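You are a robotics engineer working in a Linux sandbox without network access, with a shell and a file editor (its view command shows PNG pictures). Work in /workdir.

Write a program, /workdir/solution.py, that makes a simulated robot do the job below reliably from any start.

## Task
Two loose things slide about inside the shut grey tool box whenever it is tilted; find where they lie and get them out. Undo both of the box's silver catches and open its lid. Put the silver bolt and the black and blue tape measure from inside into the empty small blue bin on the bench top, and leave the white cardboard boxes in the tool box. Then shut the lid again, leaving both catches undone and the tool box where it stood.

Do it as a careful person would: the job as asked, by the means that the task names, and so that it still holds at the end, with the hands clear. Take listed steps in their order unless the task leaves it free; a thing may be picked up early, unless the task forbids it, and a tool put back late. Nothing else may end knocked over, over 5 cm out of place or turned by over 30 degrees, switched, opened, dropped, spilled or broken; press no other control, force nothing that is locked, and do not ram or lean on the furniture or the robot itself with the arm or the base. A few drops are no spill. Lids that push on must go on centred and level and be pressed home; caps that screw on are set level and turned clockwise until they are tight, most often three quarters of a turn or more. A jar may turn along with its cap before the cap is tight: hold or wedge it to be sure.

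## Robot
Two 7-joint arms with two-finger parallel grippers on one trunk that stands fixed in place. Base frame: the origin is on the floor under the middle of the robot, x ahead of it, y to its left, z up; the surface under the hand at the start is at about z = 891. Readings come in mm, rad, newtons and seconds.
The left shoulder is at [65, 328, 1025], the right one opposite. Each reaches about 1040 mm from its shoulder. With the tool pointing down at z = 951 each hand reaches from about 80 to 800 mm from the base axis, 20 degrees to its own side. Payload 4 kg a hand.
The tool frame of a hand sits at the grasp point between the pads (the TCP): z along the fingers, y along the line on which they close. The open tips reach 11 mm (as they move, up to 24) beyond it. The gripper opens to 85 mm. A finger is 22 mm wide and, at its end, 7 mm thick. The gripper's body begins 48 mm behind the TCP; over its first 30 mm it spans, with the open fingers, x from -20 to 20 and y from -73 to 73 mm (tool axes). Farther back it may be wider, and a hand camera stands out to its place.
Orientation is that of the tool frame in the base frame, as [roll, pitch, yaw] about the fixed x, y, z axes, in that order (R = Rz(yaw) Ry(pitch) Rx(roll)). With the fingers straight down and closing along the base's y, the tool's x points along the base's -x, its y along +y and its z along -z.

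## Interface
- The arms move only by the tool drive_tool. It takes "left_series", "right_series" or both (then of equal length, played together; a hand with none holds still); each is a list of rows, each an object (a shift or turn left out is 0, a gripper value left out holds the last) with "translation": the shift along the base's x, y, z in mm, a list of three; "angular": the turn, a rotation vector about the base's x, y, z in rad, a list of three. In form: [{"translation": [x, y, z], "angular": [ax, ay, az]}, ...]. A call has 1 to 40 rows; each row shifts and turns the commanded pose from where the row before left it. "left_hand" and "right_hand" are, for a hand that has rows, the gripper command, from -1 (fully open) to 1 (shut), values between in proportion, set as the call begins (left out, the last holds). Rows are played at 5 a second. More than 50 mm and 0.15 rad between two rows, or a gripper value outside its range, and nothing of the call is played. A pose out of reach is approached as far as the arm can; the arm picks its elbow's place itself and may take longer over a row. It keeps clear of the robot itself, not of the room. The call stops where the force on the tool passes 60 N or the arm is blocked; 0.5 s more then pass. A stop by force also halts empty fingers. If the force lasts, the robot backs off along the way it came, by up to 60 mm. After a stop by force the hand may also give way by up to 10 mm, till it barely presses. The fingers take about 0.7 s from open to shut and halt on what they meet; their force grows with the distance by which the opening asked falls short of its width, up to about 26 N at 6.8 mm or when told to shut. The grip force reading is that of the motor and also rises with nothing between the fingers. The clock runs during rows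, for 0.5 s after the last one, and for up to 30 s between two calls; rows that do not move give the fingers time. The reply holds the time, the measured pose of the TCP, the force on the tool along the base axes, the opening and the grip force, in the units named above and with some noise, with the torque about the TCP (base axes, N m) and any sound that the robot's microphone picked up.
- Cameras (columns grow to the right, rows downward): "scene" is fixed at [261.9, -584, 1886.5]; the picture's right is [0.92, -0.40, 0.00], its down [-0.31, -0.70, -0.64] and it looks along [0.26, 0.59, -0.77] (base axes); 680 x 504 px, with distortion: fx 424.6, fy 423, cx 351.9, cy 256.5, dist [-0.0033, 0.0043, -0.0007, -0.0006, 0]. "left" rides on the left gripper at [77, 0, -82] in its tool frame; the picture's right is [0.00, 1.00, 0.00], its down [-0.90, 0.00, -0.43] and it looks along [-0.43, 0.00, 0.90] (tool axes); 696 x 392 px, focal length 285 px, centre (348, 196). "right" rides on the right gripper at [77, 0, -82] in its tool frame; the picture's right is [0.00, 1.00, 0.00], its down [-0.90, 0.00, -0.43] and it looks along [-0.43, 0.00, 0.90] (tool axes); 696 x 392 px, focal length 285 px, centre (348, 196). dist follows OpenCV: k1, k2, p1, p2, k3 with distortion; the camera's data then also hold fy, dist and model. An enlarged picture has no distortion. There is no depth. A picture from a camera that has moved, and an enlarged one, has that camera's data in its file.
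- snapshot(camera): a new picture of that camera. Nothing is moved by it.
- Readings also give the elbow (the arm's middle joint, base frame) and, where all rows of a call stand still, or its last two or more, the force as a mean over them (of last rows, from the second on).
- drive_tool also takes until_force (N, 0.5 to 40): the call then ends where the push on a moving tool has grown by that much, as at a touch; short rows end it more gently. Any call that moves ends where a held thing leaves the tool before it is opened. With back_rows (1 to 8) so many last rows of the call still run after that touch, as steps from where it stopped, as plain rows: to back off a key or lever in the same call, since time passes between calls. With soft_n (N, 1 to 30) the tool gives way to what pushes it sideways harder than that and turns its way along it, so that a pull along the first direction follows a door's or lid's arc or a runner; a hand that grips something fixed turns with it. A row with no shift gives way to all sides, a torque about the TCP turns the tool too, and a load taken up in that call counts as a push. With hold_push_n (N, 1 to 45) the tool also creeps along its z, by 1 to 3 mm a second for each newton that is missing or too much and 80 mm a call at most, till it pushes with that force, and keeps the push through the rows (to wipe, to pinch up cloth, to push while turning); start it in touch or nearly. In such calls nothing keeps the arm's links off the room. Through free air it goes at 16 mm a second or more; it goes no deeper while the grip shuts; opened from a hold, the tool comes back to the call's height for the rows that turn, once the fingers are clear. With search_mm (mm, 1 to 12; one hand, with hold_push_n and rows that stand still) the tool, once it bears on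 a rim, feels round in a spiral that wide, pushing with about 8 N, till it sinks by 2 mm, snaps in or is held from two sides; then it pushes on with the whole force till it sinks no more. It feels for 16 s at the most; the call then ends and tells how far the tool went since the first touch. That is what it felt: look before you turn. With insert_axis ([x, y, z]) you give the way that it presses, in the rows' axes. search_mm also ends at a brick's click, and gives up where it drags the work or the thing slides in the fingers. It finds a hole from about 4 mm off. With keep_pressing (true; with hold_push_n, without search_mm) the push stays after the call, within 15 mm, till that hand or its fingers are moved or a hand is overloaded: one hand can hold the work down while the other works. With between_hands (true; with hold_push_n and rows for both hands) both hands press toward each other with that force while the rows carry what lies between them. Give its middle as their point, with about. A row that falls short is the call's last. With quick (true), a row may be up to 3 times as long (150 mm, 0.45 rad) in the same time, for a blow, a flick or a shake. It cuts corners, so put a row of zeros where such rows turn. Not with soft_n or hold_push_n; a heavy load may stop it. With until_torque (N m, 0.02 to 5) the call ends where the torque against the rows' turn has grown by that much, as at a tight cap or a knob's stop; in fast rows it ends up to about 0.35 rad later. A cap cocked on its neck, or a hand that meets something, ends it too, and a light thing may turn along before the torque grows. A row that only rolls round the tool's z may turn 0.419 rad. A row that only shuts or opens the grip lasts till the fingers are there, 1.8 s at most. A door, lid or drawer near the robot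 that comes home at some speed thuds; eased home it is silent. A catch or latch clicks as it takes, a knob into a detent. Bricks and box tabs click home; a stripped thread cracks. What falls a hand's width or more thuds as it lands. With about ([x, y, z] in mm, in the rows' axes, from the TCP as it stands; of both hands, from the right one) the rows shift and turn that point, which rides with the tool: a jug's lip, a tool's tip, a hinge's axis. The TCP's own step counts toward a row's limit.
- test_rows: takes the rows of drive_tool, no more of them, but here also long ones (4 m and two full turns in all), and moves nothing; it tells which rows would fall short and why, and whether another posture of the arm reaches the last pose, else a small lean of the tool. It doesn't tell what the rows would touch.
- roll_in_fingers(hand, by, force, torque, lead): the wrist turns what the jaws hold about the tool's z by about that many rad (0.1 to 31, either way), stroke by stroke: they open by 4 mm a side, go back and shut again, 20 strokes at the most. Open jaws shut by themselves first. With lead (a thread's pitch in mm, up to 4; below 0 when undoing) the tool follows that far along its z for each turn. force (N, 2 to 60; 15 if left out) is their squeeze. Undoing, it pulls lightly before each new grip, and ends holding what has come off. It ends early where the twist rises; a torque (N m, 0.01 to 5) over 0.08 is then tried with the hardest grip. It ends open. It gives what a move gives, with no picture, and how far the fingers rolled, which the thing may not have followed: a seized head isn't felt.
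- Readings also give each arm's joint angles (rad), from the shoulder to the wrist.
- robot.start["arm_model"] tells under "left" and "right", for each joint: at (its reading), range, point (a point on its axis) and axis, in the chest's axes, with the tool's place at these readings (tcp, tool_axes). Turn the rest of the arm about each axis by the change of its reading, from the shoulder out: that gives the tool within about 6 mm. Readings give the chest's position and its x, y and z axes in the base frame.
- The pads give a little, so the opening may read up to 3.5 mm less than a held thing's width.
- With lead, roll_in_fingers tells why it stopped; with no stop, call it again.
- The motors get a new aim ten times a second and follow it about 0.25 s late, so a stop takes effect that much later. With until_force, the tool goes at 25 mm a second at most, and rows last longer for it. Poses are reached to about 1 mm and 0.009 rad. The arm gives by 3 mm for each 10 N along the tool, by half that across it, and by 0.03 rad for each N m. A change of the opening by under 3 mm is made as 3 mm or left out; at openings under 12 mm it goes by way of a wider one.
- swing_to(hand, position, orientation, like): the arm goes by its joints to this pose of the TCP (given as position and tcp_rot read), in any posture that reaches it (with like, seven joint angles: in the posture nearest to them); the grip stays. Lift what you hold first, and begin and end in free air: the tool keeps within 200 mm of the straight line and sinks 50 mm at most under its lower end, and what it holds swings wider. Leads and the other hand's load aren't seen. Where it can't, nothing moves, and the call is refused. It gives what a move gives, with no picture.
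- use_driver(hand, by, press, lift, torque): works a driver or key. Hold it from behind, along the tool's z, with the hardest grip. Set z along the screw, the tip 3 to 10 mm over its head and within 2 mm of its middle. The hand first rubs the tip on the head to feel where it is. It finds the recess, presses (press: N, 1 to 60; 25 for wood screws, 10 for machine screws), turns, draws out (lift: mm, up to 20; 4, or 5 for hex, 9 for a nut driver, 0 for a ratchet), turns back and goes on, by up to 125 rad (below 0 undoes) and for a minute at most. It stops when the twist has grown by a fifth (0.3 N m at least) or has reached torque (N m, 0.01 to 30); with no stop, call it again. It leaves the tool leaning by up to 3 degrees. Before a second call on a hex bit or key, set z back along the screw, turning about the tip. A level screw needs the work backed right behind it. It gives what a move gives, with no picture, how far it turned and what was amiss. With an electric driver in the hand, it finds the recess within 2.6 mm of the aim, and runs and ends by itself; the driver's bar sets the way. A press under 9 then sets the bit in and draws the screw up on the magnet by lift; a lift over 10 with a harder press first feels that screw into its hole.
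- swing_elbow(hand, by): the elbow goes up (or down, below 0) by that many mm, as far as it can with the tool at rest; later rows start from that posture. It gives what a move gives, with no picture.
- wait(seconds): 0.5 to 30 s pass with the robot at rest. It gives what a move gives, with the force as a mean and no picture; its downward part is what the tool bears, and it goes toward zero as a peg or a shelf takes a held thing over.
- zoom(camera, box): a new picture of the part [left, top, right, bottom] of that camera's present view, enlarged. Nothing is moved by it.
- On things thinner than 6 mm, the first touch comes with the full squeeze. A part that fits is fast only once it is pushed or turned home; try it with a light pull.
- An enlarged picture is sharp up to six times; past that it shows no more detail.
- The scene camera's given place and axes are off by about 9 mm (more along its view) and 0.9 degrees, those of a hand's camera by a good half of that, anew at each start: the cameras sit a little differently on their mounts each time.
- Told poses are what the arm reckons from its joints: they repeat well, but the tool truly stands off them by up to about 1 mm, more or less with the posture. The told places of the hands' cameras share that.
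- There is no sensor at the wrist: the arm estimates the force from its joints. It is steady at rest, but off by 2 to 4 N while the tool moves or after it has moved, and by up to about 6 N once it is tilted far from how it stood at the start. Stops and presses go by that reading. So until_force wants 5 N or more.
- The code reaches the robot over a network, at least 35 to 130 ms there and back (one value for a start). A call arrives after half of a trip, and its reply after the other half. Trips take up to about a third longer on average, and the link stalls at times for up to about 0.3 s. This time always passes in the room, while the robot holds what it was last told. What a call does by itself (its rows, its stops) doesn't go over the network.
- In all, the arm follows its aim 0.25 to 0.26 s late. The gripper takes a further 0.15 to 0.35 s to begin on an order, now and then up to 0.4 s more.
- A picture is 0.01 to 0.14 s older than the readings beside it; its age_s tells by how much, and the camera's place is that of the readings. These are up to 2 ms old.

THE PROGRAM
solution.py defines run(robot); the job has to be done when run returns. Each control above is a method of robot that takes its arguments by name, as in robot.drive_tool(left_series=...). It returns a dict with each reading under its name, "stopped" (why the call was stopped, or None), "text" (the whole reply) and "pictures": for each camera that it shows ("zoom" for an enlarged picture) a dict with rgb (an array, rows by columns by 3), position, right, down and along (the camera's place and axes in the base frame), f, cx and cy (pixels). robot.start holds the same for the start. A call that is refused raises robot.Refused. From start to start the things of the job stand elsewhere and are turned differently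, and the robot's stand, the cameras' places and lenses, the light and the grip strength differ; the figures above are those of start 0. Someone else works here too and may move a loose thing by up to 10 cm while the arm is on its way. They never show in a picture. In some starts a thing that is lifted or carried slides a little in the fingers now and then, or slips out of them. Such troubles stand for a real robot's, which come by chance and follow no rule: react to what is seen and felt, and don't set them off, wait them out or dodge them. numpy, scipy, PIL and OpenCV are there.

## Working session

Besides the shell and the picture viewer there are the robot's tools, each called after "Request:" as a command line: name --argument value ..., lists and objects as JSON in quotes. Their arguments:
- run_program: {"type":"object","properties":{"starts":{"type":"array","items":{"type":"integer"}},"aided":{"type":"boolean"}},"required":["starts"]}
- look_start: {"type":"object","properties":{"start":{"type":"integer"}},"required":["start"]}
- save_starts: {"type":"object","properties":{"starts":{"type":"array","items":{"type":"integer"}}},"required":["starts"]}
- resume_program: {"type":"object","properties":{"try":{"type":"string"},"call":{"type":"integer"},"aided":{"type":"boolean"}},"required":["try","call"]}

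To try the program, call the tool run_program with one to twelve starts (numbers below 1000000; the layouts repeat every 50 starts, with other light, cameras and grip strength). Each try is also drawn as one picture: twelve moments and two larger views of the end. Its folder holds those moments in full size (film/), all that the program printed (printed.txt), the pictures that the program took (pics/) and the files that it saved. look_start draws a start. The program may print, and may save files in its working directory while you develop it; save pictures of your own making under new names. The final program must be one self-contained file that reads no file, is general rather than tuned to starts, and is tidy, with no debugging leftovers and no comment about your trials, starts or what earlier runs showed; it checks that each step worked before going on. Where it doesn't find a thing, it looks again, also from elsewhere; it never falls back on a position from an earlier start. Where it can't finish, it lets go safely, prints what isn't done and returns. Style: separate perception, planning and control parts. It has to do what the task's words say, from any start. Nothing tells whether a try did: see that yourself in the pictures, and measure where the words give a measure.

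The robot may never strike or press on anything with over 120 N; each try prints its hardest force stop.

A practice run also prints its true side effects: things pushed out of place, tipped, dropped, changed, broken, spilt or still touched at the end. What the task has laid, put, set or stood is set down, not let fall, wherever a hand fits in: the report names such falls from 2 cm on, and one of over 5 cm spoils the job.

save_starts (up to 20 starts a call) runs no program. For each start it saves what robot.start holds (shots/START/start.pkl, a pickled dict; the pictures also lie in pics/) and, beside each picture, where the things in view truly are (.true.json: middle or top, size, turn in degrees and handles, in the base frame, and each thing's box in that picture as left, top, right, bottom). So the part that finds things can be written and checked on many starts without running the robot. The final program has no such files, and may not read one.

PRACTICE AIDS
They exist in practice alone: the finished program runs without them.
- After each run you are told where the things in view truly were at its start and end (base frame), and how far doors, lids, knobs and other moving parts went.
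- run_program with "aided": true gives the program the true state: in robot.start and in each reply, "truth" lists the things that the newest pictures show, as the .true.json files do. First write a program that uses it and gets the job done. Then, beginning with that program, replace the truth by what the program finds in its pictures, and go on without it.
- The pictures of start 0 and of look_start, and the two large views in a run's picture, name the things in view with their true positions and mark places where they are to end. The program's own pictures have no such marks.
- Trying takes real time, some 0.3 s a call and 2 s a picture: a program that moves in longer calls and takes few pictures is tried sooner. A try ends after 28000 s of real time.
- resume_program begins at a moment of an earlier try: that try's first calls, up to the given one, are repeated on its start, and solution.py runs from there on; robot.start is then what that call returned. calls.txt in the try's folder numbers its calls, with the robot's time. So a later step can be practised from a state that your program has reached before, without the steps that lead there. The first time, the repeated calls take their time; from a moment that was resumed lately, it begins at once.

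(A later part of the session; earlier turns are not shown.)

```bash
cd /workdir && cat src/c_planning.py
```

```text
# ======================================================================================
# Planning
# ======================================================================================

class Reach:
    """What one arm reaches with its elbow up, and with which joint angles (rad)."""

    STRETCH, FOLD = 0.975, 270.0
    WRIST_BEND = (0.12, 1.96)
    WRIST_ROLL = 2.5
    ACROSS = 1.36                            # the turn toward the other arm that spares the mast
    LINK_ROOM = 72.0                         # kept free around the middle line of each link

    def __init__(self, start, hand):
        model = start["arm_model"][hand]
        points = np.array(model["point"])
        self.shoulder = np.array([*points[0, :2], points[1, 2]]) + start["chest position"]
        self.upper_arm = np.linalg.norm(points[3] - points[1])
        self.forearm = np.linalg.norm(points[5] - points[3])
        self.tool = np.linalg.norm(model["tcp"] - points[5])
        self.sense = -np.sign(model["axis"][0][2])
        self.side = np.sign(self.shoulder[1])

    def stretch(self, pose):
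        """The distance from the shoulder to the wrist, as a share of the straight arm."""
        wrist = apply(pose, (0, 0, -self.tool))
        return np.linalg.norm(wrist - self.shoulder) / (self.upper_arm + self.forearm)

    def posture(self, pose):
        a, b = self.upper_arm, self.forearm
        wrist = apply(pose, (0, 0, -self.tool)) - self.shoulder
        span = np.clip(np.linalg.norm(wrist), a - b + 1, a + b - 1)
        azimuth = np.arctan2(wrist[1], wrist[0])
        shoulder = np.arccos(unit(wrist)[2]) - np.arccos((a * a + span * span - b * b) / (2 * a * span))
        elbow = np.arccos((span * span - a * a - b * b) / (2 * a * b))
        rest = (spin(Z * azimuth) @ spin(Y * (shoulder + elbow)))[:3, :3].T @ pose[:3, :3]
        return np.array([-self.sense * azimuth, shoulder, 0.0, elbow,
                         self.sense * np.arctan2(rest[1, 2], rest[0, 2]),
                         np.arccos(np.clip(rest[2, 2], -1, 1)),
                         self.sense * np.arctan2(-rest[2, 1], rest[2, 0])])

    def strained(self, pose):
        return self.stretch(pose) > self.STRETCH or self.posture(pose)[5] > self.WRIST_BEND[1]

    def reaches(self, pose):
        if not self.FOLD / (self.upper_arm + self.forearm) < self.stretch(pose) <= self.STRETCH:
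            return False
        joints = self.posture(pose)
        return (self.WRIST_BEND[0] < joints[5] <= self.WRIST_BEND[1]
                and np.abs(joints[[0, 4, 6]]).max() < self.WRIST_ROLL
                and self.side * self.sense * joints[0] < self.ACROSS)

    def elbow(self, pose):
        swivel, shoulder = self.posture(pose)[:2]
        upper_arm = spin(-Z * self.sense * swivel) @ spin(Y * shoulder)
        return self.shoulder + apply(upper_arm, self.upper_arm * Z)

    def serves(self, poses, obstacles):
        """Whether the arm reaches all of the poses, with room for its upper arm and forearm."""
        if not all(map(self.reaches, poses)):
            return False
        elbows = [self.elbow(pose) for pose in poses]
        wrists = [apply(pose, (0, 0, -self.tool)) for pose in poses]
        links = np.r_[np.linspace(self.shoulder, elbows, 12), np.linspace(elbows, wrists, 9)[:-2]]
        return all(block.distance(links).min() > self.LINK_ROOM for block in obstacles)

    def eased(self, pose, pivot=None):
        """The pose, leant about the pivot toward the shoulder just as far as the arm needs."""
        if not self.strained(pose):
            return pose
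        pivot = place_of(pose) if pivot is None else pivot
        outward = unit(pivot - self.shoulder)
        axis = unit(np.cross(pose[:3, 2], outward))
        low, high = 0.0, np.degrees(np.arccos(pose[:3, 2] @ outward))
        for _ in range(9):
            middle = (low + high) / 2
            if self.strained(about(pivot, turn(axis, middle)) @ pose):
                low = middle
            else:
                high = middle
        return about(pivot, turn(axis, high)) @ pose

    def heading_to(self, point):
        return np.degrees(np.arctan2(*(point - self.shoulder)[1::-1]))

    def span_to(self, point):
        return np.linalg.norm((point - self.shoulder)[:2])

    def perch(self, heading):
        """A pose high above the bench and close to the shoulder, from which the camera looks down."""
        return shift(*self.shoulder) @ turn(Z, heading) @ shift(320, 0, 330) @ pointing(0, 31)

    def perch_toward(self, point):
        return self.perch(np.clip(self.heading_to(point), -45, 45))

    def lookout(self, heading):
        """A pose above the perch, from which the camera sees the far part of the bench."""
        return shift(*self.shoulder) @ turn(Z, heading) @ shift(400, 0, 500) @ pointing(0, 58)

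    def parking(self):
        """The perch that leaves most room to the other arm."""
        return self.perch(65 * self.side)

    def viewpoint(self, target, distance, heading, pitch):
        """A pose in which the camera sees the target, above the finger tips in its picture."""
        sight = apply(turn(Y, -14), (0, 0, distance))
        pose = shift(*target) @ pointing(heading, pitch) @ shift(*-(CAMERA_PLACE + sight))
        return self.eased(pose, target)


def clearances(spheres, poses, obstacles):
    """The least distance between each obstacle and the spheres, carried through the poses."""
    centres, radii = spheres
    points = np.stack([apply(pose, centres) for pose in poses])
    return np.array([(block.distance(points) - radii).min() for block in obstacles])


def keeps_clear(spheres, path, obstacles, margin):
    """Whether the path keeps the margin from each obstacle, or as much of it as its ends do."""
    wanted = np.minimum(margin, clearances(spheres, [path[0], path[-1]], obstacles) - 3.0)
    return np.all(clearances(spheres, path, obstacles) > wanted)


def lowest(spheres, pose):
    centres, radii = spheres
    return (apply(pose, centres)[:, 2] - radii).min()


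def laden(gap, grasp):
    """The spheres of a hand, together with those of what it holds in the grasp, if there is one."""
    centres, radii = hand_spheres(gap)
    if grasp is None:
        return centres, radii
    more_centres, more_radii = grasp.load.spheres()
    return np.r_[centres, more_centres], np.r_[radii, more_radii]


def backed_off(pose, by=45.0):
    return pose @ shift(z=-by)


def raised(spheres, pose, lift=0.0):
    """The pose, raised till even a load that has slid to the finger tips passes over the small
    bin, and by the lift beyond that."""
    return shift(z=max(0.0, BENCH_TOP + Bin.HEIGHT + 62 + lift - lowest(spheres, pose))) @ pose


def crossing(reach, start, end, bend):
    """The way between two high poses, bent to its left by so much. The camera of the hand passes
    by the far side, since the wrist cannot turn it through the near side."""
    middle = subdivide([start, end], np.inf, apart(start, end)[1] / 1.9 + 1e-3)[0]
    middle[:3, 3] = (place_of(start) + place_of(end)) / 2
    rolls = [(heading_of(pose) - reach.heading_to(place_of(pose)) + 180) % 360 - 180
             for pose in (start, middle, end)]
    if abs(rolls[1] - (rolls[0] + rolls[2]) / 2) > 90:
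        heading = reach.heading_to(place_of(middle)) + (rolls[0] + rolls[2]) / 2
        middle = shift(*place_of(middle)) @ pointing(heading, 15)
    poses = [start] + subdivide([start, middle, end], 30, 6)
    left = unit(np.cross(Z, place_of(end) - place_of(start) + 1e-6))
    return [reach.eased(shift(*left * bend * np.sin(phase)) @ pose)
            for pose, phase in zip(poses, np.linspace(0, np.pi, len(poses)))]


def plan_route(reach, start, goal, spheres, obstacles):
    """A clear path within reach: straight up, across and straight down. Or None. From under
    something, the hand first backs out."""
    for back in (0, 40, 80, 140):
        outset = backed_off(start, back)
        rise = subdivide([start, outset, raised(spheres, outset)], 30, 6)
        if keeps_clear(spheres, [start] + [reach.eased(pose) for pose in rise], obstacles, 7.0):
            break
    for lift, bend in itertools.product((0, -20, -40, 80, 170), (0, 45, -45, 110, -110, 220, -220)):
        ends = [raised(spheres, pose, lift) for pose in (outset, goal)]
        up = subdivide([start] + [outset] * (back > 0) + [ends[0]], 30, 6)[:-1]
        across = crossing(reach, *ends, bend)
        down = subdivide([ends[1], goal], 30, 6)[:-1]
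        path = [*map(reach.eased, up), *across, *map(reach.eased, down), goal]
        if (reach.serves(path[1:], obstacles) and keeps_clear(spheres, across, obstacles, 18.0)
                and keeps_clear(spheres, [start] + path, obstacles, 7.0)):
            return path
    return None


def split_at_descent(path):
    """The path up to where it finally comes down among the things on the bench, and the rest."""
    heights, count = [pose[2, 3] - BENCH_TOP for pose in path], len(path)
    while count > 1 and heights[count - 1] < min(heights[count - 2] - 5, ToolBox.TOP + 50):
        count -= 1
    return path[:count], path[count:]


def plan_way_out(reach, box, start, spheres, obstacles):
    """The route straight out over the front of the tool box, or None. Nothing is carried over
    the cardboard boxes, since it would be hard to get at if it fell among them."""
    x = place_of(inverse(box.frame) @ start)[0]
    outside = shift(*-box.frame[:3, 0] * (x + box.DEPTH + 85)) @ start
    return plan_route(reach, start, reach.eased(raised(spheres, outside)), spheres, obstacles)


def in_plain_sight(place, obstacles):
    """A point near the place, from above which nothing that overhangs the place will hide it."""
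    def room(offset):
        sight = np.linspace(place, place + offset + 280 * Z, 15)[4:]
        return min(25, *(block.distance(sight).min() for block in obstacles))

    return place + max([0 * X] + [apply(turn(Z, way), 70 * X) for way in range(0, 360, 30)], key=room)


def plan_view(reach, target, distance, heading, pitch, obstacles):
    """A free pose within reach that looks at the target much as asked. Or None."""
    spheres = hand_spheres(FULL_GAP)
    roll = (heading - reach.heading_to(target) + 180) % 360 - 180
    for unroll, farther, tilt in itertools.product((0, 0.3, 0.6, 1), (0, 50, 110), (0, -12, 12, -24)):
        pose = reach.viewpoint(target, distance + farther, heading - unroll * roll, pitch + tilt)
        if (reach.serves([pose], obstacles) and abs(reach.posture(pose)[6]) < 2.1
                and clearances(spheres, [pose], obstacles).min() > 20):
            return pose
    return None


def pinch_pose(box, point, width, pitch, outward=0.0):
    """The pose in which the ends of the pads hold a part on the front of the box by its sides."""
    tool = pointing(heading_of(box.frame), pitch)
    return shift(*point) @ tool @ shift(-outward, 0, 6.0 - tip_length(width))


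def plan_catch(reach, box, side, start):
    """The arc of a hand that pinches a catch above its keeper and folds it down. Or None."""
    angles = np.linspace(start, box.CATCH_OPEN, 17)
    for pitch in (24, 16, 32, 8):
        arc = [pinch_pose(box, apply(box.catch_frame(side, angle), box.CATCH_GRIP),
                          box.CATCH_WIDTH, pitch + angle / 12, outward=5.0) for angle in angles]
        if reaches_arc(reach, arc):
            return arc
    return None


def plan_lid(reach, box, end):
    """The arc of a hand that pinches the tab of the lid, or None. The tab turns between the pads,
    and rolls along them by some millimetres as it does."""
    def pose_at(angle, pitches):
        roll = np.interp(angle, (0, box.LID_STOP), (2.6, -3.0))
        point = apply(box.lid_frame(angle), box.TAB_GRIP + roll * Z)
        return pinch_pose(box, point, box.TAB_WIDTH, np.interp(angle, (0, box.LID_OPEN), pitches))

    angles = np.linspace(box.lid_angle, end, int(abs(end - box.lid_angle) / 3) + 2)
    for pitches in itertools.product((38, 30, 46), (38, 46, 54, 62)):
        arc = [pose_at(angle, pitches) for angle in angles]
        if reaches_arc(reach, arc):
            return arc
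    return None


def reaches_arc(reach, arc):
    return all(map(reach.reaches, [backed_off(arc[0])] + arc + [backed_off(arc[-1])]))


@dataclass
class Hold:
    """Where the pads take a thing: turned from its axis, and off its middle along that axis."""
    askew: float
    offset: float
    width: float                             # between the pads, once they have shut
    tips: tuple                              # least and greatest height of the tips over the ground
    cost: float
    limit: float = -np.inf                   # how far back along the axis the pads may come
    swing: float = 0.0                       # how far the thing turns as they shut


@dataclass
class Grasp:
    """A way to take a thing: the pose, the one to come from, and the gap to come in with."""
    name: str
    pose: np.ndarray
    above: np.ndarray
    opening: float
    width: float
    load: Block                              # the thing in the tool frame, once it is held
    cost: float


def holds_for(name, thing):
    """Ways to hold the thing, best first. The bolt is light, and turns into line when the pads
    shut on its shank askew; they keep off its head, on which they would ride up."""
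    length, width, height = 2 * thing.half
    if name == TAPE:
        tips = max(3.0, height / 2 - 16), height / 2 - 4
        return [Hold(0, 0, width, tips, 0), Hold(90, 0, length, tips, 25)]
    if thing.half is BOLT_UPRIGHT:
        return [Hold(askew, 0, BOLT_SHANK, (height - 26, height - 20), 0) for askew in range(0, 180, 30)]
    holds = [Hold(askew, offset, BOLT_SHANK, (1.5, 4.6), (abs(askew) + abs(offset)) / 2,
                  limit=BOLT_HEAD + 8.5, swing=askew)
             for askew in range(-60, 61, 20) for offset in (0, -5, 6, 12)]
    return sorted(holds, key=lambda hold: hold.cost) + [Hold(90, 0, length, (1.5, 4.6), 35)]


def grasps_for(reach, name, thing, hold, obstacles):
    """The grasps with that hold which the arm reaches and which leave room for the hand."""
    ground = place_of(thing.pose)[2] - thing.half[2]
    spot = shift(*apply(thing.pose, (hold.offset, 0, 0))[:2], ground + hold.tips[0] + 5)
    lined_up = about(place_of(spot), turn(Z, hold.swing)) @ thing.pose
    shut, tip = hand_spheres(hold.width), tip_length(hold.width)
    corners = [(-PAD_HALF_WIDTH, 0, tip), (PAD_HALF_WIDTH, 0, tip)]
    for spare, flip in itertools.product((32, 16), (0, 180)):
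        opening = min(FULL_GAP, hold.width + spare + 0.6 * abs(hold.swing))
        wide = hand_spheres(opening)
        for pitch, lean in itertools.product(range(-40, 51, 10), range(-20, 21, 10)):
            tool = pointing(heading_of(thing.pose) + hold.askew + flip, pitch, lean)
            pose = spot @ tool @ shift(np.clip(0.3 * pitch, -6, 6), 0, -tip)
            height = min(lowest(part, pose) for part in (shut, wide, (corners, 0))) - ground
            pose = pose @ shift(z=(hold.tips[0] - height) / pose[2, 2])
            if (lowest((corners, 0), pose) > ground + hold.tips[1] or not reach.reaches(pose)
                    or apply(inverse(lined_up) @ pose, corners)[:, 0].min() < hold.limit):
                continue
            above = reach.eased(backed_off(pose, 75))
            way = [above, backed_off(pose, 35), pose]
            room = clearances(wide, way, obstacles).min()
            if room > 2 and clearances(wide, way, [thing]).min() > 0.5 and reach.serves(way, obstacles):
                cost = (hold.cost + abs(pitch) / 5 + abs(lean) + (32 - spare) / 2
                        + 2 * max(0, 10 - room) + 2 * abs(reach.posture(pose)[6]))
                load = Block(inverse(pose) @ lined_up, thing.half)
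                yield Grasp(name, pose, above, opening, hold.width, load, cost)


def plan_grasps(reach, world, name):
    """The best grasps of the thing with that arm."""
    thing, obstacles, grasps = world.things[name], world.obstacles(but=name), []
    for hold in holds_for(name, thing):
        if sum(grasp.cost < hold.cost + 15 for grasp in grasps) < 4:
            grasps += [grasp for grasp in grasps_for(reach, name, thing, hold, obstacles)
                       if world.is_untried(grasp.pose)]
    return sorted(grasps, key=lambda grasp: grasp.cost)[:8]


def plan_lift(reach, grasp, obstacles):
    """Where to lift a thing to: straight up or back along the tool, whichever leaves more room."""
    def room(pose):
        way = subdivide([grasp.pose, pose], 15, 5)
        return min(20, clearances(laden(grasp.width, grasp), way, obstacles).min())

    poses = subdivide([grasp.above, reach.eased(shift(z=70) @ grasp.pose)], 15, 5)
    return max([grasp.above, *filter(reach.reaches, poses)], key=room)


def release_gap(grasp):
    return min(FULL_GAP, grasp.width + 16)


def way_down(reach, pose):
    """From above the rim of the bin to just past the pose, so that what is held is sure to bear."""
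    return [reach.eased(shift(z=lift) @ pose) for lift in (168, 135, 105, 75, 45, 15, -3)]


def plan_set_down(reach, grasp, spots, obstacles):
    """The best pose in which to set the held thing down on one of the spots, or None; and its cost."""
    spheres = laden(release_gap(grasp), grasp)
    best, best_cost = None, np.inf
    for tip, (spot, spot_cost) in itertools.product((0, -8, 8, -16, 16, -24, 24), spots):
        rest = spot @ inverse(grasp.load.pose)
        pose = about(place_of(spot), turn(rest[:3, 1], tip)) @ rest
        pose = shift(z=place_of(spot)[2] - lowest(spheres, pose)) @ pose
        cost = spot_cost + abs(tip) + 100 * max(0, reach.stretch(pose) - 0.92)
        if cost >= best_cost or not reach.reaches(pose):
            continue
        room = clearances(spheres, [pose], obstacles).min()
        cost += 2 * max(0, 16 - room) + 2 * reach.posture(pose)[6] ** 2
        if room > 7 and cost < best_cost:
            way = way_down(reach, pose)
            if reach.serves(way, obstacles) and clearances(spheres, way, obstacles).min() > 7:
                best, best_cost = pose, cost
    return best, best_cost


def spots_in(small_bin):
    """Places on the floor of the bin, with costs that keep the middle free for as long as possible."""
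    return [(small_bin.frame @ planar(0, y, heading + askew, small_bin.FLOOR),
             abs(abs(y) - 45) / 10 + abs(askew) / 10)
            for y in (-45, 45, -60, 60, -30, 30, -15, 15, 0, -75, 75)
            for heading in (90, -90) for askew in (0, -20, 20, 90)]


def spots_between(world):
    """The roomiest places on the bench between the tool box and the bin, with costs. There a
    thing can change hands."""
    corners = np.concatenate([block.corners() for block in world.box.walls() + world.bin.blocks()])
    between = cv2.convexHull(np.float32(corners[:, :2]))
    grid = apply(world.box.frame, list(itertools.product(range(-400, 0, 20), range(-500, 500, 20), [40])))
    points = np.array([point for point in grid if world.ground(point) == BENCH_TOP])
    room = np.min([block.distance(points) for block in world.fixtures()]
                  + [[15 + cv2.pointPolygonTest(between, point[:2], True) for point in points]], axis=0)
    return [(planar(*points[i, :2], heading_of(world.box.frame) + heading, BENCH_TOP), 30 - room[i] / 4)
            for i in np.argsort(-room)[:10] for heading in range(0, 360, 45)]


def places_to_search(world, last):
    """Where to look for a thing: at its last place, then all over the work place, near ones first."""
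    places = [apply(world.box.frame, (x, y, 0)) for x, y in (
        (0, 0), (-65, -130), (-65, 130), (60, -130), (60, 130),
        (-200, -190), (-200, 0), (-200, 190), (-60, -290), (110, -290), (0, 290))]
    places += [apply(world.bin.frame, (x, y, 0)) for x, y in (
        (0, -50), (0, 50), (0, -240), (0, 240), *itertools.product((-160, 160), (-110, 110)))]
    places = [place for place in places if world.box.off_limits().distance(place) > 0]
    return [last] + sorted(places, key=lambda place: np.linalg.norm(place - last))


@dataclass
class Transfer:
    """An arm takes a thing to the bin, or to a spot on the bench from where it can be taken on."""
    reach: Reach
    grasp: Grasp
    to_bin: bool

    @property
    def pose(self):
        return self.grasp.pose


def plan_transfer(reaches, world, name):
    """The best transfer of the thing by one of the arms, rather by the first. Or None."""
    obstacles = world.obstacles(but=name)
    grasps = [(grasp.cost + 8 * rank, grasp, reach) for rank, reach in enumerate(reaches)
              for grasp in plan_grasps(reach, world, name)]
    grasps.sort(key=lambda option: option[0])
    best, best_cost = None, np.inf
    stopover = 45 if world.box.holds(place_of(world.things[name].pose)) else 500
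    for to_bin, spots, detour in ((True, spots_in(world.bin), 0), (False, spots_between(world), stopover)):
        for grasp_cost, grasp, reach in grasps:
            if grasp_cost + detour >= best_cost:
                break
            goal, goal_cost = plan_set_down(reach, grasp, spots, obstacles)
            cost = grasp_cost + goal_cost + detour
            if cost < best_cost and apart(goal, grasp.pose)[0] > 30:
                lifted = plan_lift(reach, grasp, obstacles)
                if plan_route(reach, lifted, goal, laden(grasp.width, grasp), obstacles):
                    best, best_cost = Transfer(reach, grasp, to_bin), cost
    return best


@dataclass
class Drag:
    """Shut fingers press on a thing that lies in a tight place, and slide it into the open."""
    reach: Reach
    pose: np.ndarray
    slide: np.ndarray

    def path(self):
        end = shift(*self.slide) @ self.pose
        return [self.reach.eased(backed_off(self.pose, 75)), self.pose, end,
                self.reach.eased(backed_off(end, 75))]


def slides_for(thing, obstacles):
    """The level shifts that the thing is free to make, by how much room they leave around it."""
    def merit(slide):
        column = place_of(thing.pose) + slide + np.outer((0, 50, 100), Z)
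        room = min(70, *(block.distance(column).min() for block in obstacles))
        return room - np.linalg.norm(slide) / 12

    def is_free(slide):
        way = [shift(*slide * part) for part in np.linspace(0, 1, 25)]
        return np.all(clearances(thing.spheres(), way, obstacles) > least)

    least = np.minimum(0, clearances(thing.spheres(), [shift()], obstacles)) - 2
    slides = [apply(turn(Z, way), length * X) for length in (50, 90, 130) for way in range(0, 360, 10)]
    return sorted(filter(is_free, slides), key=merit, reverse=True)


def touches_for(thing, heading):
    """The poses in which shut fingers touch the top of the thing, the most upright ones first."""
    reach = np.minimum(19, thing.half - 9.5) * (X + Y)
    offsets = sorted({tuple(reach * way) for way in (0 * X, X, -X, Y, -Y)}, key=np.linalg.norm)
    tilts = sorted(itertools.product(range(-40, 41, 10), repeat=2), key=lambda tilt: np.abs(tilt).sum())
    for tilt, offset, roll in itertools.product(tilts, offsets, sorted(range(-180, 180, 30), key=abs)):
        top = apply(thing.pose, thing.half * Z + offset)
        yield shift(*top) @ pointing(heading + roll, *tilt) @ shift(z=-tip_length(0))


def plan_drag(reaches, world, name):
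    """A drag of the thing by one of the arms, rather by the first. Or None."""
    def is_possible(drag):
        if not drag.reach.reaches(drag.pose) or clearances(hand, [drag.pose], obstacles).min() < 2:
            return False
        path = drag.path()
        return (drag.reach.serves(path, obstacles)
                and clearances(hand, path[:1] + subdivide(path, 15, 5), obstacles).min() > 2
                and all(plan_route(drag.reach, drag.reach.perch(0), end, hand, obstacles)
                        for end in (path[0], path[-1])))

    thing, obstacles, hand = world.things[name], world.obstacles(but=name), hand_spheres(0)
    touches = (Drag(reach, pose, 0 * X) for pose in touches_for(thing, heading_of(world.box.frame))
               if world.is_untried(pose) for reach in reaches)
    touches = list(itertools.islice(filter(is_possible, touches), 12))
    slides = slides_for(thing, obstacles + [world.box.off_limits()])[:40]
    return next(filter(is_possible, (replace(touch, slide=slide) for slide in slides
                                     for touch in touches)), None)
```

```bash
cd /workdir && cat src/d_control.py
```

```text
# ======================================================================================
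# Control: the arms
# ======================================================================================

class Trouble(Exception):
    """A step did not work."""


class Impasse(Trouble):
    """A step cannot work as things stand."""


def needed(plan, reason):
    if plan is None:
        raise Trouble(reason)
    return plan


class Arm:
    """One arm with its gripper and camera. It keeps the commanded pose, from which rows count."""

    def __init__(self, robot, hand):
        self.robot, self.hand = robot, hand
        self._read(robot.start)
        self.aim = self.pose
        self.reach = Reach(robot.start, hand)
        self.camera = Camera(robot.start["pictures"][hand], self.pose)
        self.grasp = None

    def _read(self, reply):
        self.pose = shift(*reply[f"{self.hand}_position"])
        self.pose[:3, :3] = Rotation.from_euler("xyz", reply[f"{self.hand}_tcp_rot"]).as_matrix()
        self.gap = reply[f"{self.hand}_finger_gap"]
        self.elbow_height = reply[f"{self.hand}_elbow"][2]

    def _rows(self, path):
        steps = map(step_between, [self.aim] + path, path)
        return [{"translation": move.tolist(), "angular": rotation.tolist()}
                for move, rotation in steps]

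    def _drive(self, path, **options):
        reply = self.robot.drive_tool(**{f"{self.hand}_series": self._rows(path) + [{}]}, **options)
        self._read(reply)
        goal = path[-1] if path else self.aim
        distance, angle = apart(self.pose, goal)
        arrived = not reply["stopped"] and distance < 7 and angle < 3
        self.aim = goal if arrived else self.pose
        return arrived

    def follow(self, path, step=32.0, **options):
        """Moves through the poses; tells whether the tool got to the last one."""
        path = subdivide([self.aim] + path, step, 7.0)
        for first in range(0, len(path), 39):
            arrived = self._drive(path[first:first + 39], **options)
            if self.grasp and not self.holds(self.grasp):
                raise Trouble(f"the {self.grasp.name} slipped out of the fingers")
            if not arrived:
                return False
        return True

    def is_at(self, pose):
        return is_near(self.aim, pose, 6, 2)

    def can_follow(self, path):
        rows = self._rows(path[::-(len(path) // 40 + 1)][::-1])
        reply = self.robot.test_rows(**{f"{self.hand}_series": rows})
        return f"{self.hand} hand would fall short" not in reply

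    def swing(self, pose):
        """Goes to the pose by the joints, into the posture with the elbow up, if it can."""
        angles = Rotation.from_matrix(pose[:3, :3]).as_euler("xyz")
        with suppress(self.robot.Refused):
            self._read(self.robot.swing_to(hand=self.hand, position=place_of(pose).tolist(),
                                           orientation=angles.tolist(),
                                           like=self.reach.posture(pose).tolist()))
            self.aim = self.pose

    def raise_elbow(self):
        """Takes the elbow back up if it has drifted aside, where the plans leave no room for it."""
        sag = self.reach.elbow(self.pose)[2] - self.elbow_height
        if sag > 10:
            self._read(self.robot.swing_elbow(hand=self.hand, by=float(sag + 20)))

    def set_gap(self, gap):
        self._drive([], **{f"{self.hand}_hand": float(np.clip(1 - 2 * gap / FULL_GAP, -1, 1))})

    def holds(self, grasp):
        return 0.6 * grasp.width < self.gap < grasp.width + 12

    def picture(self):
        return self.robot.snapshot(camera=self.hand)["pictures"][self.hand]

    def look(self):
        load = [self.grasp.load.corners()] if self.grasp else []
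        return View(self.picture(), self.camera, hand_hulls(self.gap) + load)


# ======================================================================================
# Control: the job
# ======================================================================================

@dataclass
class Step:
    """A step of the job: how to see whether it is done, how to do it, how often to try, and
    whether it can wait till after the next step if it does not work."""
    name: str
    is_done: Callable
    act: Callable
    tries: int = 4
    can_wait: bool = False


class Job:
    TOUCH = 8.0                              # newtons at which a guarded move ends

    def __init__(self, robot):
        self.robot = robot
        self.arms = [Arm(robot, hand) for hand in ("left", "right")]
        self.main = self.active = self.arms[0]
        self.world = World()
        self.box_at_first = None
        self.leads = {side: itertools.cycle((0, 4, -4, 15, 28)) for side in ToolBox.CATCH_SIDES}

    def steps(self):
        catches = [Step(f"undo the {side} catch", partial(self.is_undone, side),
                        partial(self.undo_catch, side), tries=6) for side in ToolBox.CATCH_SIDES]
        things = [Step(f"put the {name} into the bin", partial(self.is_in_bin, name),
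                       partial(self.move, name), tries=14, can_wait=name == BOLT)
                  for name in (BOLT, TAPE)]
        return [Step("find the tool box and the bin", lambda: self.box_at_first, self.survey, tries=2),
                *catches,
                Step("open the lid", self.is_open, partial(self.swing_lid, ToolBox.LID_OPEN)),
                *things,
                Step("shut the lid", self.is_shut, partial(self.swing_lid, 0.0)),
                *[replace(step, name=f"see that the {side} catch is still undone")
                  for side, step in zip(ToolBox.CATCH_SIDES, catches)]]

    def carry_out(self, step):
        """Acts until a fresh look shows that the step is done."""
        reason = "it did not take effect"
        for tries_left in range(step.tries, -1, -1):
            try:
                if step.is_done():
                    return
                if tries_left:
                    step.act()
            except (Trouble, self.robot.Refused) as trouble:
                print(f"While trying to {step.name}: {trouble}.")
                self.let_go()
                if isinstance(trouble, Impasse) and str(trouble) == reason:
                    break
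                reason = str(trouble)
        raise Trouble(reason)

    # Getting about

    def route(self, arm, goal):
        obstacles = self.world.obstacles(but=arm.grasp and arm.grasp.name)
        return needed(plan_route(arm.reach, arm.aim, goal, laden(arm.gap, arm.grasp), obstacles),
                      f"there is no clear way for the {arm.hand} hand")

    def unwind(self, arm, perch):
        """Takes the hand up to a perch, where the arm has room to get into its usual posture."""
        arm.follow(self.route(arm, perch))
        if arm.pose[2, 3] > perch[2, 3] - 50:
            arm.swing(perch)
        if not arm.is_at(perch):
            raise Trouble(f"the {arm.hand} hand did not get up and out of the way")

    def travel(self, arm, goal, then=()):
        """Takes the hand to the goal, in a posture from which it can go on as given."""
        if arm.is_at(goal):
            return
        perch = arm.reach.perch_toward(place_of(goal))
        if arm.is_at(arm.reach.parking()):
            arm.swing(perch)
        path = self.route(arm, goal)
        if not arm.can_follow(path + list(then)):
            self.unwind(arm, perch)
            path = self.route(arm, goal)
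        aloft, descent = split_at_descent(path)
        if arm.follow(aloft):
            arm.raise_elbow()
            arm.follow(descent, until_force=2 * self.TOUCH)
        if not arm.is_at(goal):
            raise Trouble(f"the {arm.hand} hand did not get to where it was sent")

    def activate(self, arm):
        """Parks the other arm, so that this one has the bench to itself."""
        for other in self.arms:
            if other is not arm and not other.is_at(other.reach.parking()):
                self.unwind(other, other.reach.parking())
        self.active = arm

    def withdraw(self):
        self.let_go()
        self.travel(self.active, self.active.reach.perch(0))

    # Looking

    def watcher(self, place):
        """The arm to look at a place with: the one at work, unless the place is far from it."""
        return min(self.arms, key=lambda arm: max(800, arm.reach.span_to(place)) - (arm is self.active))

    def look_at(self, arm, target, distance, heading, pitch):
        self.activate(arm)
        pose = plan_view(arm.reach, target, distance, heading, pitch, self.world.obstacles())
        self.travel(arm, needed(pose, f"the {arm.hand} hand has no room to look from"))
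        return arm.look()

    def survey(self):
        """Finds the tool box and the bins from high up, and how the cameras sit on the hands."""
        world = self.world
        pictures = {arm: [arm.picture()] for arm in self.arms}
        for arm in self.arms:
            arm.follow([shift(z=max(0.0, BENCH_TOP + 380 - arm.aim[2, 3])) @ arm.aim])
        for heading in (0, 40, -30):
            for arm in self.arms[::1 if heading >= 0 else -1]:
                for pose in (arm.reach.lookout(heading), arm.reach.perch(heading)):
                    arm.swing(pose)
                    pictures[arm].append(arm.picture())
            if not all([calibrate(arm.camera, pictures[arm], arm.gap) for arm in self.arms]):
                continue
            views = [View(picture, arm.camera, hand_hulls(arm.gap))
                     for arm in self.arms for picture in pictures[arm][1:]]
            world.box, world.bin, world.crate = (survey_for(kind, views) for kind in (ToolBox, Bin, Crate))
            if world.box and world.bin and world.crate:
                break
        needed(world.box and world.bin, "the pictures do not show both of them")
        self.main = min(self.arms, key=lambda arm: arm.reach.span_to(place_of(world.box.frame)))
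        views.append(self.inspect_box())
        for arm in self.arms:
            own = [view for view in views if view.camera is arm.camera]
            fit(world.box if arm is self.main else world.bin, own, NARROW, tuned=arm.camera)
        self.box_at_first = world.box

    def inspect_box(self):
        """Finds the tool box and its lid anew, from the front; returns the view that showed it."""
        box = self.world.box
        target, pitch = ((-90, 0, 130), 38) if box.lid_angle < 60 else ((25, 0, 110), 26)
        for distance, askew in ((310, 0), (440, 0), (400, -30), (400, 30)):
            view = self.look_at(self.main, apply(box.frame, target), distance,
                                heading_of(box.frame) + askew, pitch)
            found = track(box, view, lid_play=1.0, roaming=True) or track_lid(box, view)
            if found and apart(found.frame, box.frame)[0] < 30:
                self.world.move_vessel("box", found)
                return view
            box = found or box
        raise Trouble("the pictures do not show the tool box")

    def inspect_bin(self, arm):
        """Finds the small bin anew, from above."""
        frame = self.world.bin.frame
        heading = heading_of(frame) + np.copysign(90, frame[:3, 1] @ arm.aim[:3, 0])
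        target = apply(frame, (0, 0, Bin.HEIGHT)) + apply(turn(Z, heading), (45, 0, 0))
        for distance, pitch in ((310, 22), (450, 22), (420, 40)):
            view = self.look_at(arm, target, distance, heading, pitch)
            found = track(self.world.bin, view, roaming=True)
            if found:
                return self.world.move_vessel("bin", found)
        raise Trouble("the pictures do not show the bin")

    def take_stock(self):
        """Looks at what lies in the open tool box."""
        world, view = self.world, self.inspect_box()
        world.cartons = find_cartons(view, world.box)
        world.things = {name: thing for name, thing in world.things.items()
                        if not world.box.holds(place_of(thing.pose))}
        for name in (TAPE, BOLT):
            if name not in world.things:
                self.notice(name, view, world.box.floor())

    def notice(self, name, view, area):
        thing = find_thing(view, self.world, name, area)
        if thing:
            self.world.things[name] = thing
        else:
            self.world.vain_looks[name] += 1
        return thing

    def look_for(self, name, arm, place, heading):
        target = in_plain_sight(place, self.world.fixtures())
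        view = self.look_at(arm, target, 280, heading, 14)
        return self.notice(name, view, self.world.area_around(place, 115))

    def find(self, name):
        """Looks for a thing where it was last, then wherever else it can have got to."""
        world = self.world
        last = place_of(world.things[name].pose if name in world.things else world.box.frame)
        if world.box.holds(last):
            self.take_stock()
            if name in world.things:
                return world.things[name]
        for place in places_to_search(world, last):
            arm = self.watcher(place)
            with suppress(Trouble):
                if self.look_for(name, arm, place, heading_of(arm.aim)):
                    return world.things[name]
        raise Impasse(f"the pictures do not show the {name}")

    def is_undone(self, side):
        view = self.inspect_box()
        self.world.catches[side] = catch_angle(self.world.box, side, view)
        return self.world.catches[side] >= 40

    def is_open(self):
        self.inspect_box()
        return self.world.box.lid_angle > 92

    def is_shut(self):
        self.inspect_box()
        return self.world.box.lid_angle < 1.0

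    def is_in_bin(self, name):
        return self.world.bin.holds(place_of(self.find(name).pose))

    # Working the catches and the lid

    def swing_part(self, plan, width, lead):
        """Pinches a part of the box by its sides, leads it along its arc, and lets it go."""
        arm, opening = self.main, min(FULL_GAP, width + 22)
        arc = needed(plan(self.world.box), "it is out of reach")
        arm.set_gap(opening)
        self.travel(arm, backed_off(arc[0]), arc)
        self.world.box = needed(track(self.world.box, arm.look()), "the tool box is not where it was")
        arc = needed(plan(self.world.box), "it is out of reach")
        if apart(backed_off(arc[0]), arm.aim)[0] > 25:
            raise Trouble("the tool box is not where it was")
        try:
            if not arm.follow([backed_off(arc[0]), arc[0]], until_force=self.TOUCH + 2):
                raise Trouble("the fingers met something on their way in")
            arm.set_gap(width - 4.5)
            if abs(arm.gap - width) > 2.4:
                raise Trouble(f"the fingers shut to {arm.gap:.0f} mm instead of {width:.0f}")
            if not lead(arc):
                raise Trouble("the hand did not get to the end of the arc")
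        finally:
            arm.set_gap(opening)
            arm.follow([backed_off(arm.aim)])

    def undo_catch(self, side):
        """After a pinch that failed, the fingers try farther along the arc, or less far."""
        start = self.world.catches[side] + next(self.leads[side])
        self.swing_part(lambda box: plan_catch(self.main.reach, box, side, start),
                        ToolBox.CATCH_WIDTH, self.main.follow)

    def lead_lid(self, arc):
        """Both ends of the arc are taken slowly and end at a resistance, and so is all of it after
        a stop. A lid that does not get to the end is led back, so that it does not fall."""
        def progress():
            return np.argmin([apart(pose, arm.pose)[0] for pose in arc])

        arm = self.main
        if arm.follow(arc[1:3], until_force=20):
            arm.follow(arc[3:-3])
            arm.follow(arc[progress() + 1:], step=2.0, until_force=12)
        if progress() >= max(1, len(arc) - 3):
            return True
        arm.follow(arc[progress()::-1], until_force=20)
        return False

    def swing_lid(self, end):
        world, arm = self.world, self.main
        try:
            self.swing_part(lambda box: plan_lid(arm.reach, box, end), ToolBox.TAB_WIDTH, self.lead_lid)
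            world.box = replace(world.box, lid_angle=end)
        finally:
            if arm.pose[2, 3] > BENCH_TOP + ToolBox.TOP + 45:
                world.box = track_lid(world.box, arm.look()) or world.box

    # Moving the loose things

    def move(self, name):
        """Takes a thing a stage nearer to the bin, after a close look by the arm that is to do it."""
        world, viewpoints = self.world, {}
        while True:
            arms = {arm.reach: arm for arm in sorted(self.arms, key=lambda arm: arm is not self.active)}
            plan = plan_transfer(arms, world, name) or plan_drag(arms, world, name)
            place = place_of(world.things[name].pose)
            arm = arms[plan.reach] if plan else self.watcher(place)
            if arm in viewpoints:
                break
            heading = heading_of(plan.pose if plan else arm.aim)
            needed(self.look_for(name, arm, place, heading), f"the {name} is not where it was")
            viewpoints[arm] = arm.aim
        if plan is None:
            raise Impasse(f"no hand can get at the {name}")
        self.activate(arm)
        if isinstance(plan, Drag):
            return self.drag(arm, plan)
        self.pick_up(arm, plan.grasp, viewpoints[arm])
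        self.set_down(arm, plan.to_bin)
        if plan.to_bin:
            self.inspect_bin(self.watcher(place_of(arm.pose)))

    def drag(self, arm, drag):
        above, *rest = drag.path()
        self.world.misses.append(drag.pose)
        arm.set_gap(0)
        self.travel(arm, above, rest)
        arm.follow([backed_off(drag.pose, -10)], until_force=self.TOUCH - 2)
        if apart(arm.pose, drag.pose)[0] < 15:
            arm.follow([arm.aim] * 4 + [shift(*drag.slide) @ arm.aim], step=8.0, hold_push_n=self.TOUCH)
        arm.follow([arm.reach.eased(backed_off(arm.aim, 75))])

    def pick_up(self, arm, grasp, viewpoint):
        """If the thing cannot be made out from just above, it is looked at again from the viewpoint."""
        world, name = self.world, grasp.name
        arm.set_gap(grasp.opening)
        self.travel(arm, grasp.above, [grasp.pose])
        if not is_still_there(arm.look(), world, name):
            self.travel(arm, viewpoint)
            if not is_still_there(arm.look(), world, name):
                raise Trouble(f"the {name} is not where it was")
            self.travel(arm, grasp.above, [grasp.pose])
        arm.follow([grasp.pose], until_force=self.TOUCH)
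        arrived = apart(arm.pose, grasp.pose)[0] < 5
        if arrived:
            arm.set_gap(0)
        if not (arrived and arm.holds(grasp)):
            world.misses.append(grasp.pose)
            arm.set_gap(grasp.opening)
            arm.follow([grasp.above])
            raise Trouble(f"the fingers did not get hold of the {name}" if arrived else
                          f"the hand met something on its way to the {name}")
        arm.grasp, obstacles = grasp, world.obstacles(but=name)
        path = [plan_lift(arm.reach, grasp, obstacles)]
        if world.box.holds(place_of(world.things[name].pose)):
            path += plan_way_out(arm.reach, world.box, path[0], laden(arm.gap, grasp), obstacles) or []
        arm.follow(path)

    def hover(self, arm, to_bin):
        """Carries the held thing over a free spot in the bin, or else on the bench; returns the
        way down to it."""
        world, name = self.world, arm.grasp.name
        for spots in [spots_in(world.bin)] * to_bin + [spots_between(world)]:
            goal, _ = plan_set_down(arm.reach, arm.grasp, spots, world.obstacles(but=name))
            if goal is not None:
                way = way_down(arm.reach, goal)
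                self.travel(arm, way[0], way[1:])
                return way
        raise Trouble(f"there is no room to set the {name} down")

    def set_down(self, arm, to_bin):
        """Lowers the held thing onto the floor of the bin, or else onto the bench, and frees it."""
        for attempt in range(3):
            way = self.hover(arm, to_bin)
            if to_bin:
                found = attempt == 0 and track(self.world.bin, arm.look(), least=0.75)
                if found:
                    self.world.move_vessel("bin", found)
                else:
                    self.inspect_bin(arm)
                way = self.hover(arm, to_bin)
            arm.follow(way[1:], until_force=self.TOUCH)
            if apart(arm.pose, way[-1])[0] < 15 + 8 * attempt:
                return self.release(arm)
            arm.follow([way[0]])
        raise Trouble(f"the {arm.grasp.name} met something on its way down")

    def release(self, arm):
        """Opens the fingers; the thing is taken to lie under them until it has been seen again."""
        grasp, arm.grasp = arm.grasp, None
        arm.set_gap(release_gap(grasp))
        held = arm.pose @ grasp.load.pose
        height = self.world.ground(place_of(held)) + grasp.load.half[2]
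        lying = planar(*place_of(held)[:2], heading_of(held), height)
        self.world.things[grasp.name] = Block(lying, grasp.load.half)

    def let_go(self):
        """Frees the working hand of what it may hold, without letting it fall."""
        arm = self.active
        with suppress(Trouble):
            if arm.grasp and arm.holds(arm.grasp):
                self.set_down(arm, to_bin=False)
        with suppress(Trouble):
            if arm.grasp and arm.holds(arm.grasp):
                arm.follow([shift(z=BENCH_TOP - arm.aim[2, 3]) @ arm.aim], until_force=self.TOUCH)
        if arm.grasp:
            self.release(arm)


def run(robot):
    job = Job(robot)
    steps = job.steps()
    while steps:
        try:
            job.carry_out(steps[0])
            steps.pop(0)
        except (Trouble, robot.Refused) as trouble:
            if not steps[0].can_wait:
                print(f"Stopped: {trouble}. Not done: {'; '.join(step.name for step in steps)}.")
                break
            steps.insert(1, replace(steps.pop(0), can_wait=False))
    else:
        distance, angle = apart(job.box_at_first.frame, job.world.box.frame)
        print(f"All steps are done. The tool box stands {distance:.0f} mm and {angle:.0f} degrees "
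              "from where it stood.")
    try:
        job.withdraw()
    except (Trouble, robot.Refused) as trouble:
        print(f"Not done: draw the hand back ({trouble}).")
```

```bash
cd /workdir && export OMP_NUM_THREADS=1 OPENBLAS_NUM_THREADS=1 && cat dev/build.sh dev/shim.py dev/x_drop.py dev/rec.py dev/bl.py dev/mk_set.py dev/t_find.py; ls runs | tail -30
```

```text
#!/bin/bash
# build.sh [final]
cd /workdir
if [ "$1" = final ]; then cat src/a_geometry.py src/b_perception.py src/c_planning.py src/d_control.py | grep -v '^ *note(' > solution.py
else cat src/a_geometry.py src/b_perception.py src/c_planning.py src/d_control.py $1 dev/shim.py > solution.py; fi
python3 -m py_compile solution.py && wc -l solution.py; rm -rf __pycache__


# ---------------- development shim: logs calls and keeps pictures ----------------
import pickle as _pk, sys as _sys, time as _time
_LOG = [None]
def note(*a):
    if _LOG[0] is None: _LOG[0] = open('log.txt', 'w')
    print(*a, file=_LOG[0], flush=True)
class _Spy:
    def __init__(s, r):
        s.r = r; s.start = r.start; s.Refused = r.Refused; s.last = dict(r.start); s.n = 0; s.rec = []
        s.rec.append(('start', {}, r.start, ''))
    def __getattr__(s, name):
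        def call(**k):
            f = _sys._getframe(1); st = []
            while f and f.f_code.co_name != 'run':
                if not f.f_code.co_name.startswith(('_', '<')): st.append(f.f_code.co_name)
                f = f.f_back
            where = '/'.join(st[::-1]); s.n += 1
            try: rep = getattr(s.r, name)(**k)
            except s.r.Refused as e:
                note(s.n, where, name, 'REFUSED', e); raise
            s.last.update({a: b for a, b in rep.items() if a not in ('pictures', 'truth')})
            h = k.get('hand') or ('left' if 'left_series' in k else 'right' if 'right_series' in k else None)
            if name in ('snapshot', 'zoom'):
                s.rec.append((name, k, {**s.last, **rep, 'n': s.n}, where))
                note(s.n, where, k, [(t['name'][:9], t['centre'], t.get('yaw'), t.get('tilt')) for t in rep.get('truth', []) if t['name'] in ('bolt', 'tape measure', 'small storage bin')] or '')
            elif name == 'test_rows':
                if 'every row' not in rep['text']: note(s.n, where, rep['text'][:250])
            elif h:
                extra = [l for l in rep['text'].split('\n') if not l.startswith(('left_', 'right_', 'chest', 'clock')) and 'joints allow' not in l]
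                note(s.n, where, h[0], 't', rep['clock'], rep[h + '_position'], 'F', rep[h + '_ft_force'], 'gap', rep[h + '_finger_gap'], rep[h + '_finger_force'], 'q', [round(q, 2) for q in rep[h + '_joint angles']], extra or '')
            return rep
        return call
_run = run
def run(robot):
    spy = _Spy(robot)
    try: _run(spy)
    finally: _pk.dump(spy.rec, open('rec.pkl', 'wb'))


# ---------------- development only: opens the fingers once per thing during the carry ----------------
_plain_drive = Arm._drive
_dropped = {}
def _dropping_drive(self, path, **options):
    import sys
    f = sys._getframe(1); names = []
    while f: names.append(f.f_code.co_name); f = f.f_back
    _seed = int(np.sum(self.robot.start['pictures']['left']['rgb']))
    if self.grasp and ('hover' if (_seed >> len(self.grasp.name) % 5) % 3 else 'pick_up') in names and len(path) > 4 and _dropped.get(self.grasp.name, 0) < 1:
        _dropped[self.grasp.name] = _dropped.get(self.grasp.name, 0) + 1
        rng = np.random.default_rng(int(np.sum(self.robot.start['pictures']['left']['rgb'])) + len(_dropped))
        k = int(rng.integers(0, int(0.85 * len(path))))
        if k: _plain_drive(self, path[:k], **options)
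        note('INJECT', self.grasp.name, k, len(path), place_of(self.pose).round())
        _plain_drive(self, [], **{self.hand + '_hand': 1 - 2 * (self.grasp.width + 8) / 85})
        _plain_drive(self, [], **{self.hand + '_hand': 1.0})
        return False
    return _plain_drive(self, path, **options)
Arm._drive = _dropping_drive
import pickle,sys,numpy as np,cv2
def recs(run): return pickle.load(open(run+'/rec.pkl','rb'))
def sheet(ims,nc,out='m.png',scale=1):
    h=max(i.shape[0] for i in ims); w=max(i.shape[1] for i in ims)
    S=np.zeros((h*((len(ims)+nc-1)//nc),w*nc,3),np.uint8)
    for k,i in enumerate(ims):
        if i.ndim==2: i=np.dstack([i]*3)
        S[h*(k//nc):h*(k//nc)+i.shape[0],w*(k%nc):w*(k%nc)+i.shape[1]]=i
    if scale!=1: S=cv2.resize(S,None,fx=scale,fy=scale,interpolation=cv2.INTER_AREA)
    cv2.imwrite(out,S[:,:,::-1])
def label(im,t):
    im=np.ascontiguousarray(im).copy(); cv2.putText(im,str(t),(3,16),0,.6,(255,0,0),2); return im
if __name__=='__main__':
    ns=list(map(int,sys.argv[4:])); ims=[]
    for name,k,r,where in recs(sys.argv[1])[1:]:
        if (not ns and k['camera']!='scene') or r['n'] in ns: ims.append(label(list(r['pictures'].values())[0]['rgb'],f"{r['n']} {where}"))
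    sheet(ims,int(sys.argv[2]),scale=float(sys.argv[3]))
# compact story of the search for the bolt/tape
import re,sys
for run in sys.argv[1:]:
    o=[];last=None
    for l in open(run+'/log.txt'):
        f=l.split()
        if f[0].isdigit():
            n=f[0]; w=f[1]
            m=re.search(r"'bolt', \[(.*?)\], (\S+),",l)
            if m and m[1]!=last: last=m[1]; o.append(f'\n  TRUE {[int(x) for x in eval(m[1])]} {m[2]}')
            if w.endswith('pick_up/set_gap'): o.append(f'{n}:gap{f[f.index("gap")+1]}')
            if w.endswith('drag/follow'): o.append(f'{n}:drag')
            cam='r' if "'right'" in l else 'l'
        elif f[0] in('bolt','upright'):
            p=re.findall(r'-?\d+',l[l.index('['):]); o.append((f"{n}{'m' if 'move' in w else ''}{cam}:" if f[0]=='bolt' else 'U')+f'{f[1]}@{p[0]},{p[1]}')
    print(run,*o)
exec(open('dev/pl.py').read())
# cases: (run, n, where, picture, gap, camera error, gains, tool, truth list, frames)
out=[]
for run in sorted(sum([glob.glob(f'runs/{p}*') for p in sys.argv[2:]],[])):
    V,cams=views_of(run); seen=[]
    for v in V:
        if not any(s in v.where for s in ('look_for','take_stock','pick_up')) or 'truth' not in v.r: continue
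        key=np.r_[place_of(v.pose()),100*v.pose()[:3,0],np.concatenate([place_of(t.pose) for t in v.w.things.values()])]
        if any(len(k)==len(key) and np.abs(k-key).max()<12 for k in seen): continue
        seen.append(key)
        out.append(dict(run=run[5:],n=v.n,where=v.where,pic=v.r['pictures'][v.cam],gap=v.r[v.cam+'_finger_gap'],cam=dict(v.camera.__dict__),
          truth={t['name']:t for t in v.r['truth']},box=(v.w.box.frame,v.w.box.lid_angle),bin=v.w.bin.frame,cartons=[c.pose for c in v.w.cartons],things={k:(t.pose,t.half) for k,t in v.w.things.items()}))
pickle.dump(out,open(sys.argv[1],'wb')); print(len(out))
# t_find.py set.pkl tape|bolt k [override.py]
exec(open('dev/pl.py').read()); exec(open('dev/cases.py').read()); cv2.setNumThreads(1)
if len(sys.argv)>4: exec(open(sys.argv[4]).read())
NAME=TAPE if sys.argv[2]=='tape' else BOLT
_search=Plane.search; AV=[None]; LAST=[]
def search(self,*a,**k):
    if AV[0] is not None: self.allowed=self.allowed&(np.linalg.norm(self.points[...,:2]-AV[0][:2],axis=2)>(75 if NAME==TAPE else 50))
    r=_search(self,*a,**k); search.last=r; return r
Plane.search=search
def note(*a): LAST.append((search.last[1],search.last[0]))
def go(v,w,area,avoid):
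    AV[0]=avoid; LAST.clear(); find_thing(v,w,NAME,area)
    return max([(s,i,p) for i,(s,p) in enumerate(LAST) if p is not None],key=lambda o:o[0],default=None)
def one(c):
    v,w,area=load_case(c); t=c['truth'].get(NAME); p=np.array(t['centre']) if t else place_of(c['things'][NAME][0]) if NAME in c['things'] else None
    inside=t is not None and within(*apply(inverse(area[0]),p)[:2],area[1],area[2])
    hid=0
    if inside:
        pts=apply(planar(*p[:2],t['yaw'],p[2]+4),[[(x,0,0) for x in np.linspace(-28,28,9)]]); h=sample(v.free,v.project(pts))<.5
        for b in w.obstacles(but=NAME): h|=b.hides(place_of(v.pose()),pts,0)
        hid=h.mean()
    kind='close' if 'pick_up/look/' in c['where'] else 'stock' if 'take_stock' in c['where'] else 'look'
    return (c['run'][:3]+':'+c['run'][9:]+':'+str(c['n']),kind,t,hid,go(v,w,area,None) if inside else None,go(v,w,area,p) if kind!='close' else None)
import multiprocessing as mp
C=sum([pickle.load(open(f,'rb')) for f in sys.argv[1].split(',')],[])
with mp.Pool(2) as Pl: R=Pl.map(one,C,4)
P=[];N=[];k=int(sys.argv[3])
for key,kind,t,hid,pos,neg in R:
    if pos and hid<0.25:
        s,i,pose=pos; ok=NAME==BOLT or i==(np.ptp(t['foot_top_z'])<50)
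        P.append((round(s,2),key,kind,ok,round(np.linalg.norm(pose[:2,3]-t['centre'][:2]),1),round((heading_of(pose)-t['yaw']+90)%180-90)))
    if neg: N.append((round(neg[0],2),key+':%d:%d'%tuple(neg[2][:2,3]),kind))
P.sort(); N.sort(reverse=True)
print(len(P),'pos',np.percentile([p[0] for p in P],[0,2,10,50,90]),'err',np.percentile([p[4] for p in P],[50,90,98]),len(N),'neg',np.percentile([p[0] for p in N],[50,90,98,100]))
for p in P[:k]+[p for p in P[k:] if not p[3] or p[4]>8 or abs(p[5])>8]: print(*p)
print(*[' '.join(map(str,p)) for p in N[:k]],sep='; ')
023_start545
023_start547
023_start548
024_start533
025_start533
026_start547
027_start601
027_start602
027_start603
027_start609
027_start613
027_start616
027_start620
027_start625
027_start626
027_start627
027_start630
027_start631
028_start632
028_start634
028_start635
028_start636
028_start638
028_start640
028_start642
028_start643
028_start644
028_start646
028_start649
028_start677
```

```bash
cd /workdir && export OMP_NUM_THREADS=1 OPENBLAS_NUM_THREADS=1 && python3 dev/rec.py runs/028_start640 2 1 106 114 157 && python3 dev/bl.py runs/028_start640 | cut -c1-200
```

```text
runs/028_start640 
  TRUE [600, 100, 904] -90.0 64l:0.88@601,102 69ml:1.2@598,102 70:gap42.0 74ml:0.93@599,118 76:gap9.7 
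  TRUE [476, 83, 900] 48.0 86l:0.98@475,83 93mr:0.91@477,80 94:gap78.0 98mr:0.9@478,86 100:gap22.0 101:gap78.0 
  TRUE [484, 96, 900] 23.0 106r:0.75@481,96 110r:0.5@528,-14 114r:0.7@484,97 118r:0.21@471,-80 122r:0.57@667,55 126r:0.18@373,-84 130r:0.48@662,-18 134r:0.58@507,267 U0.3@506,252 138r:0.24@553,-179 U0
```

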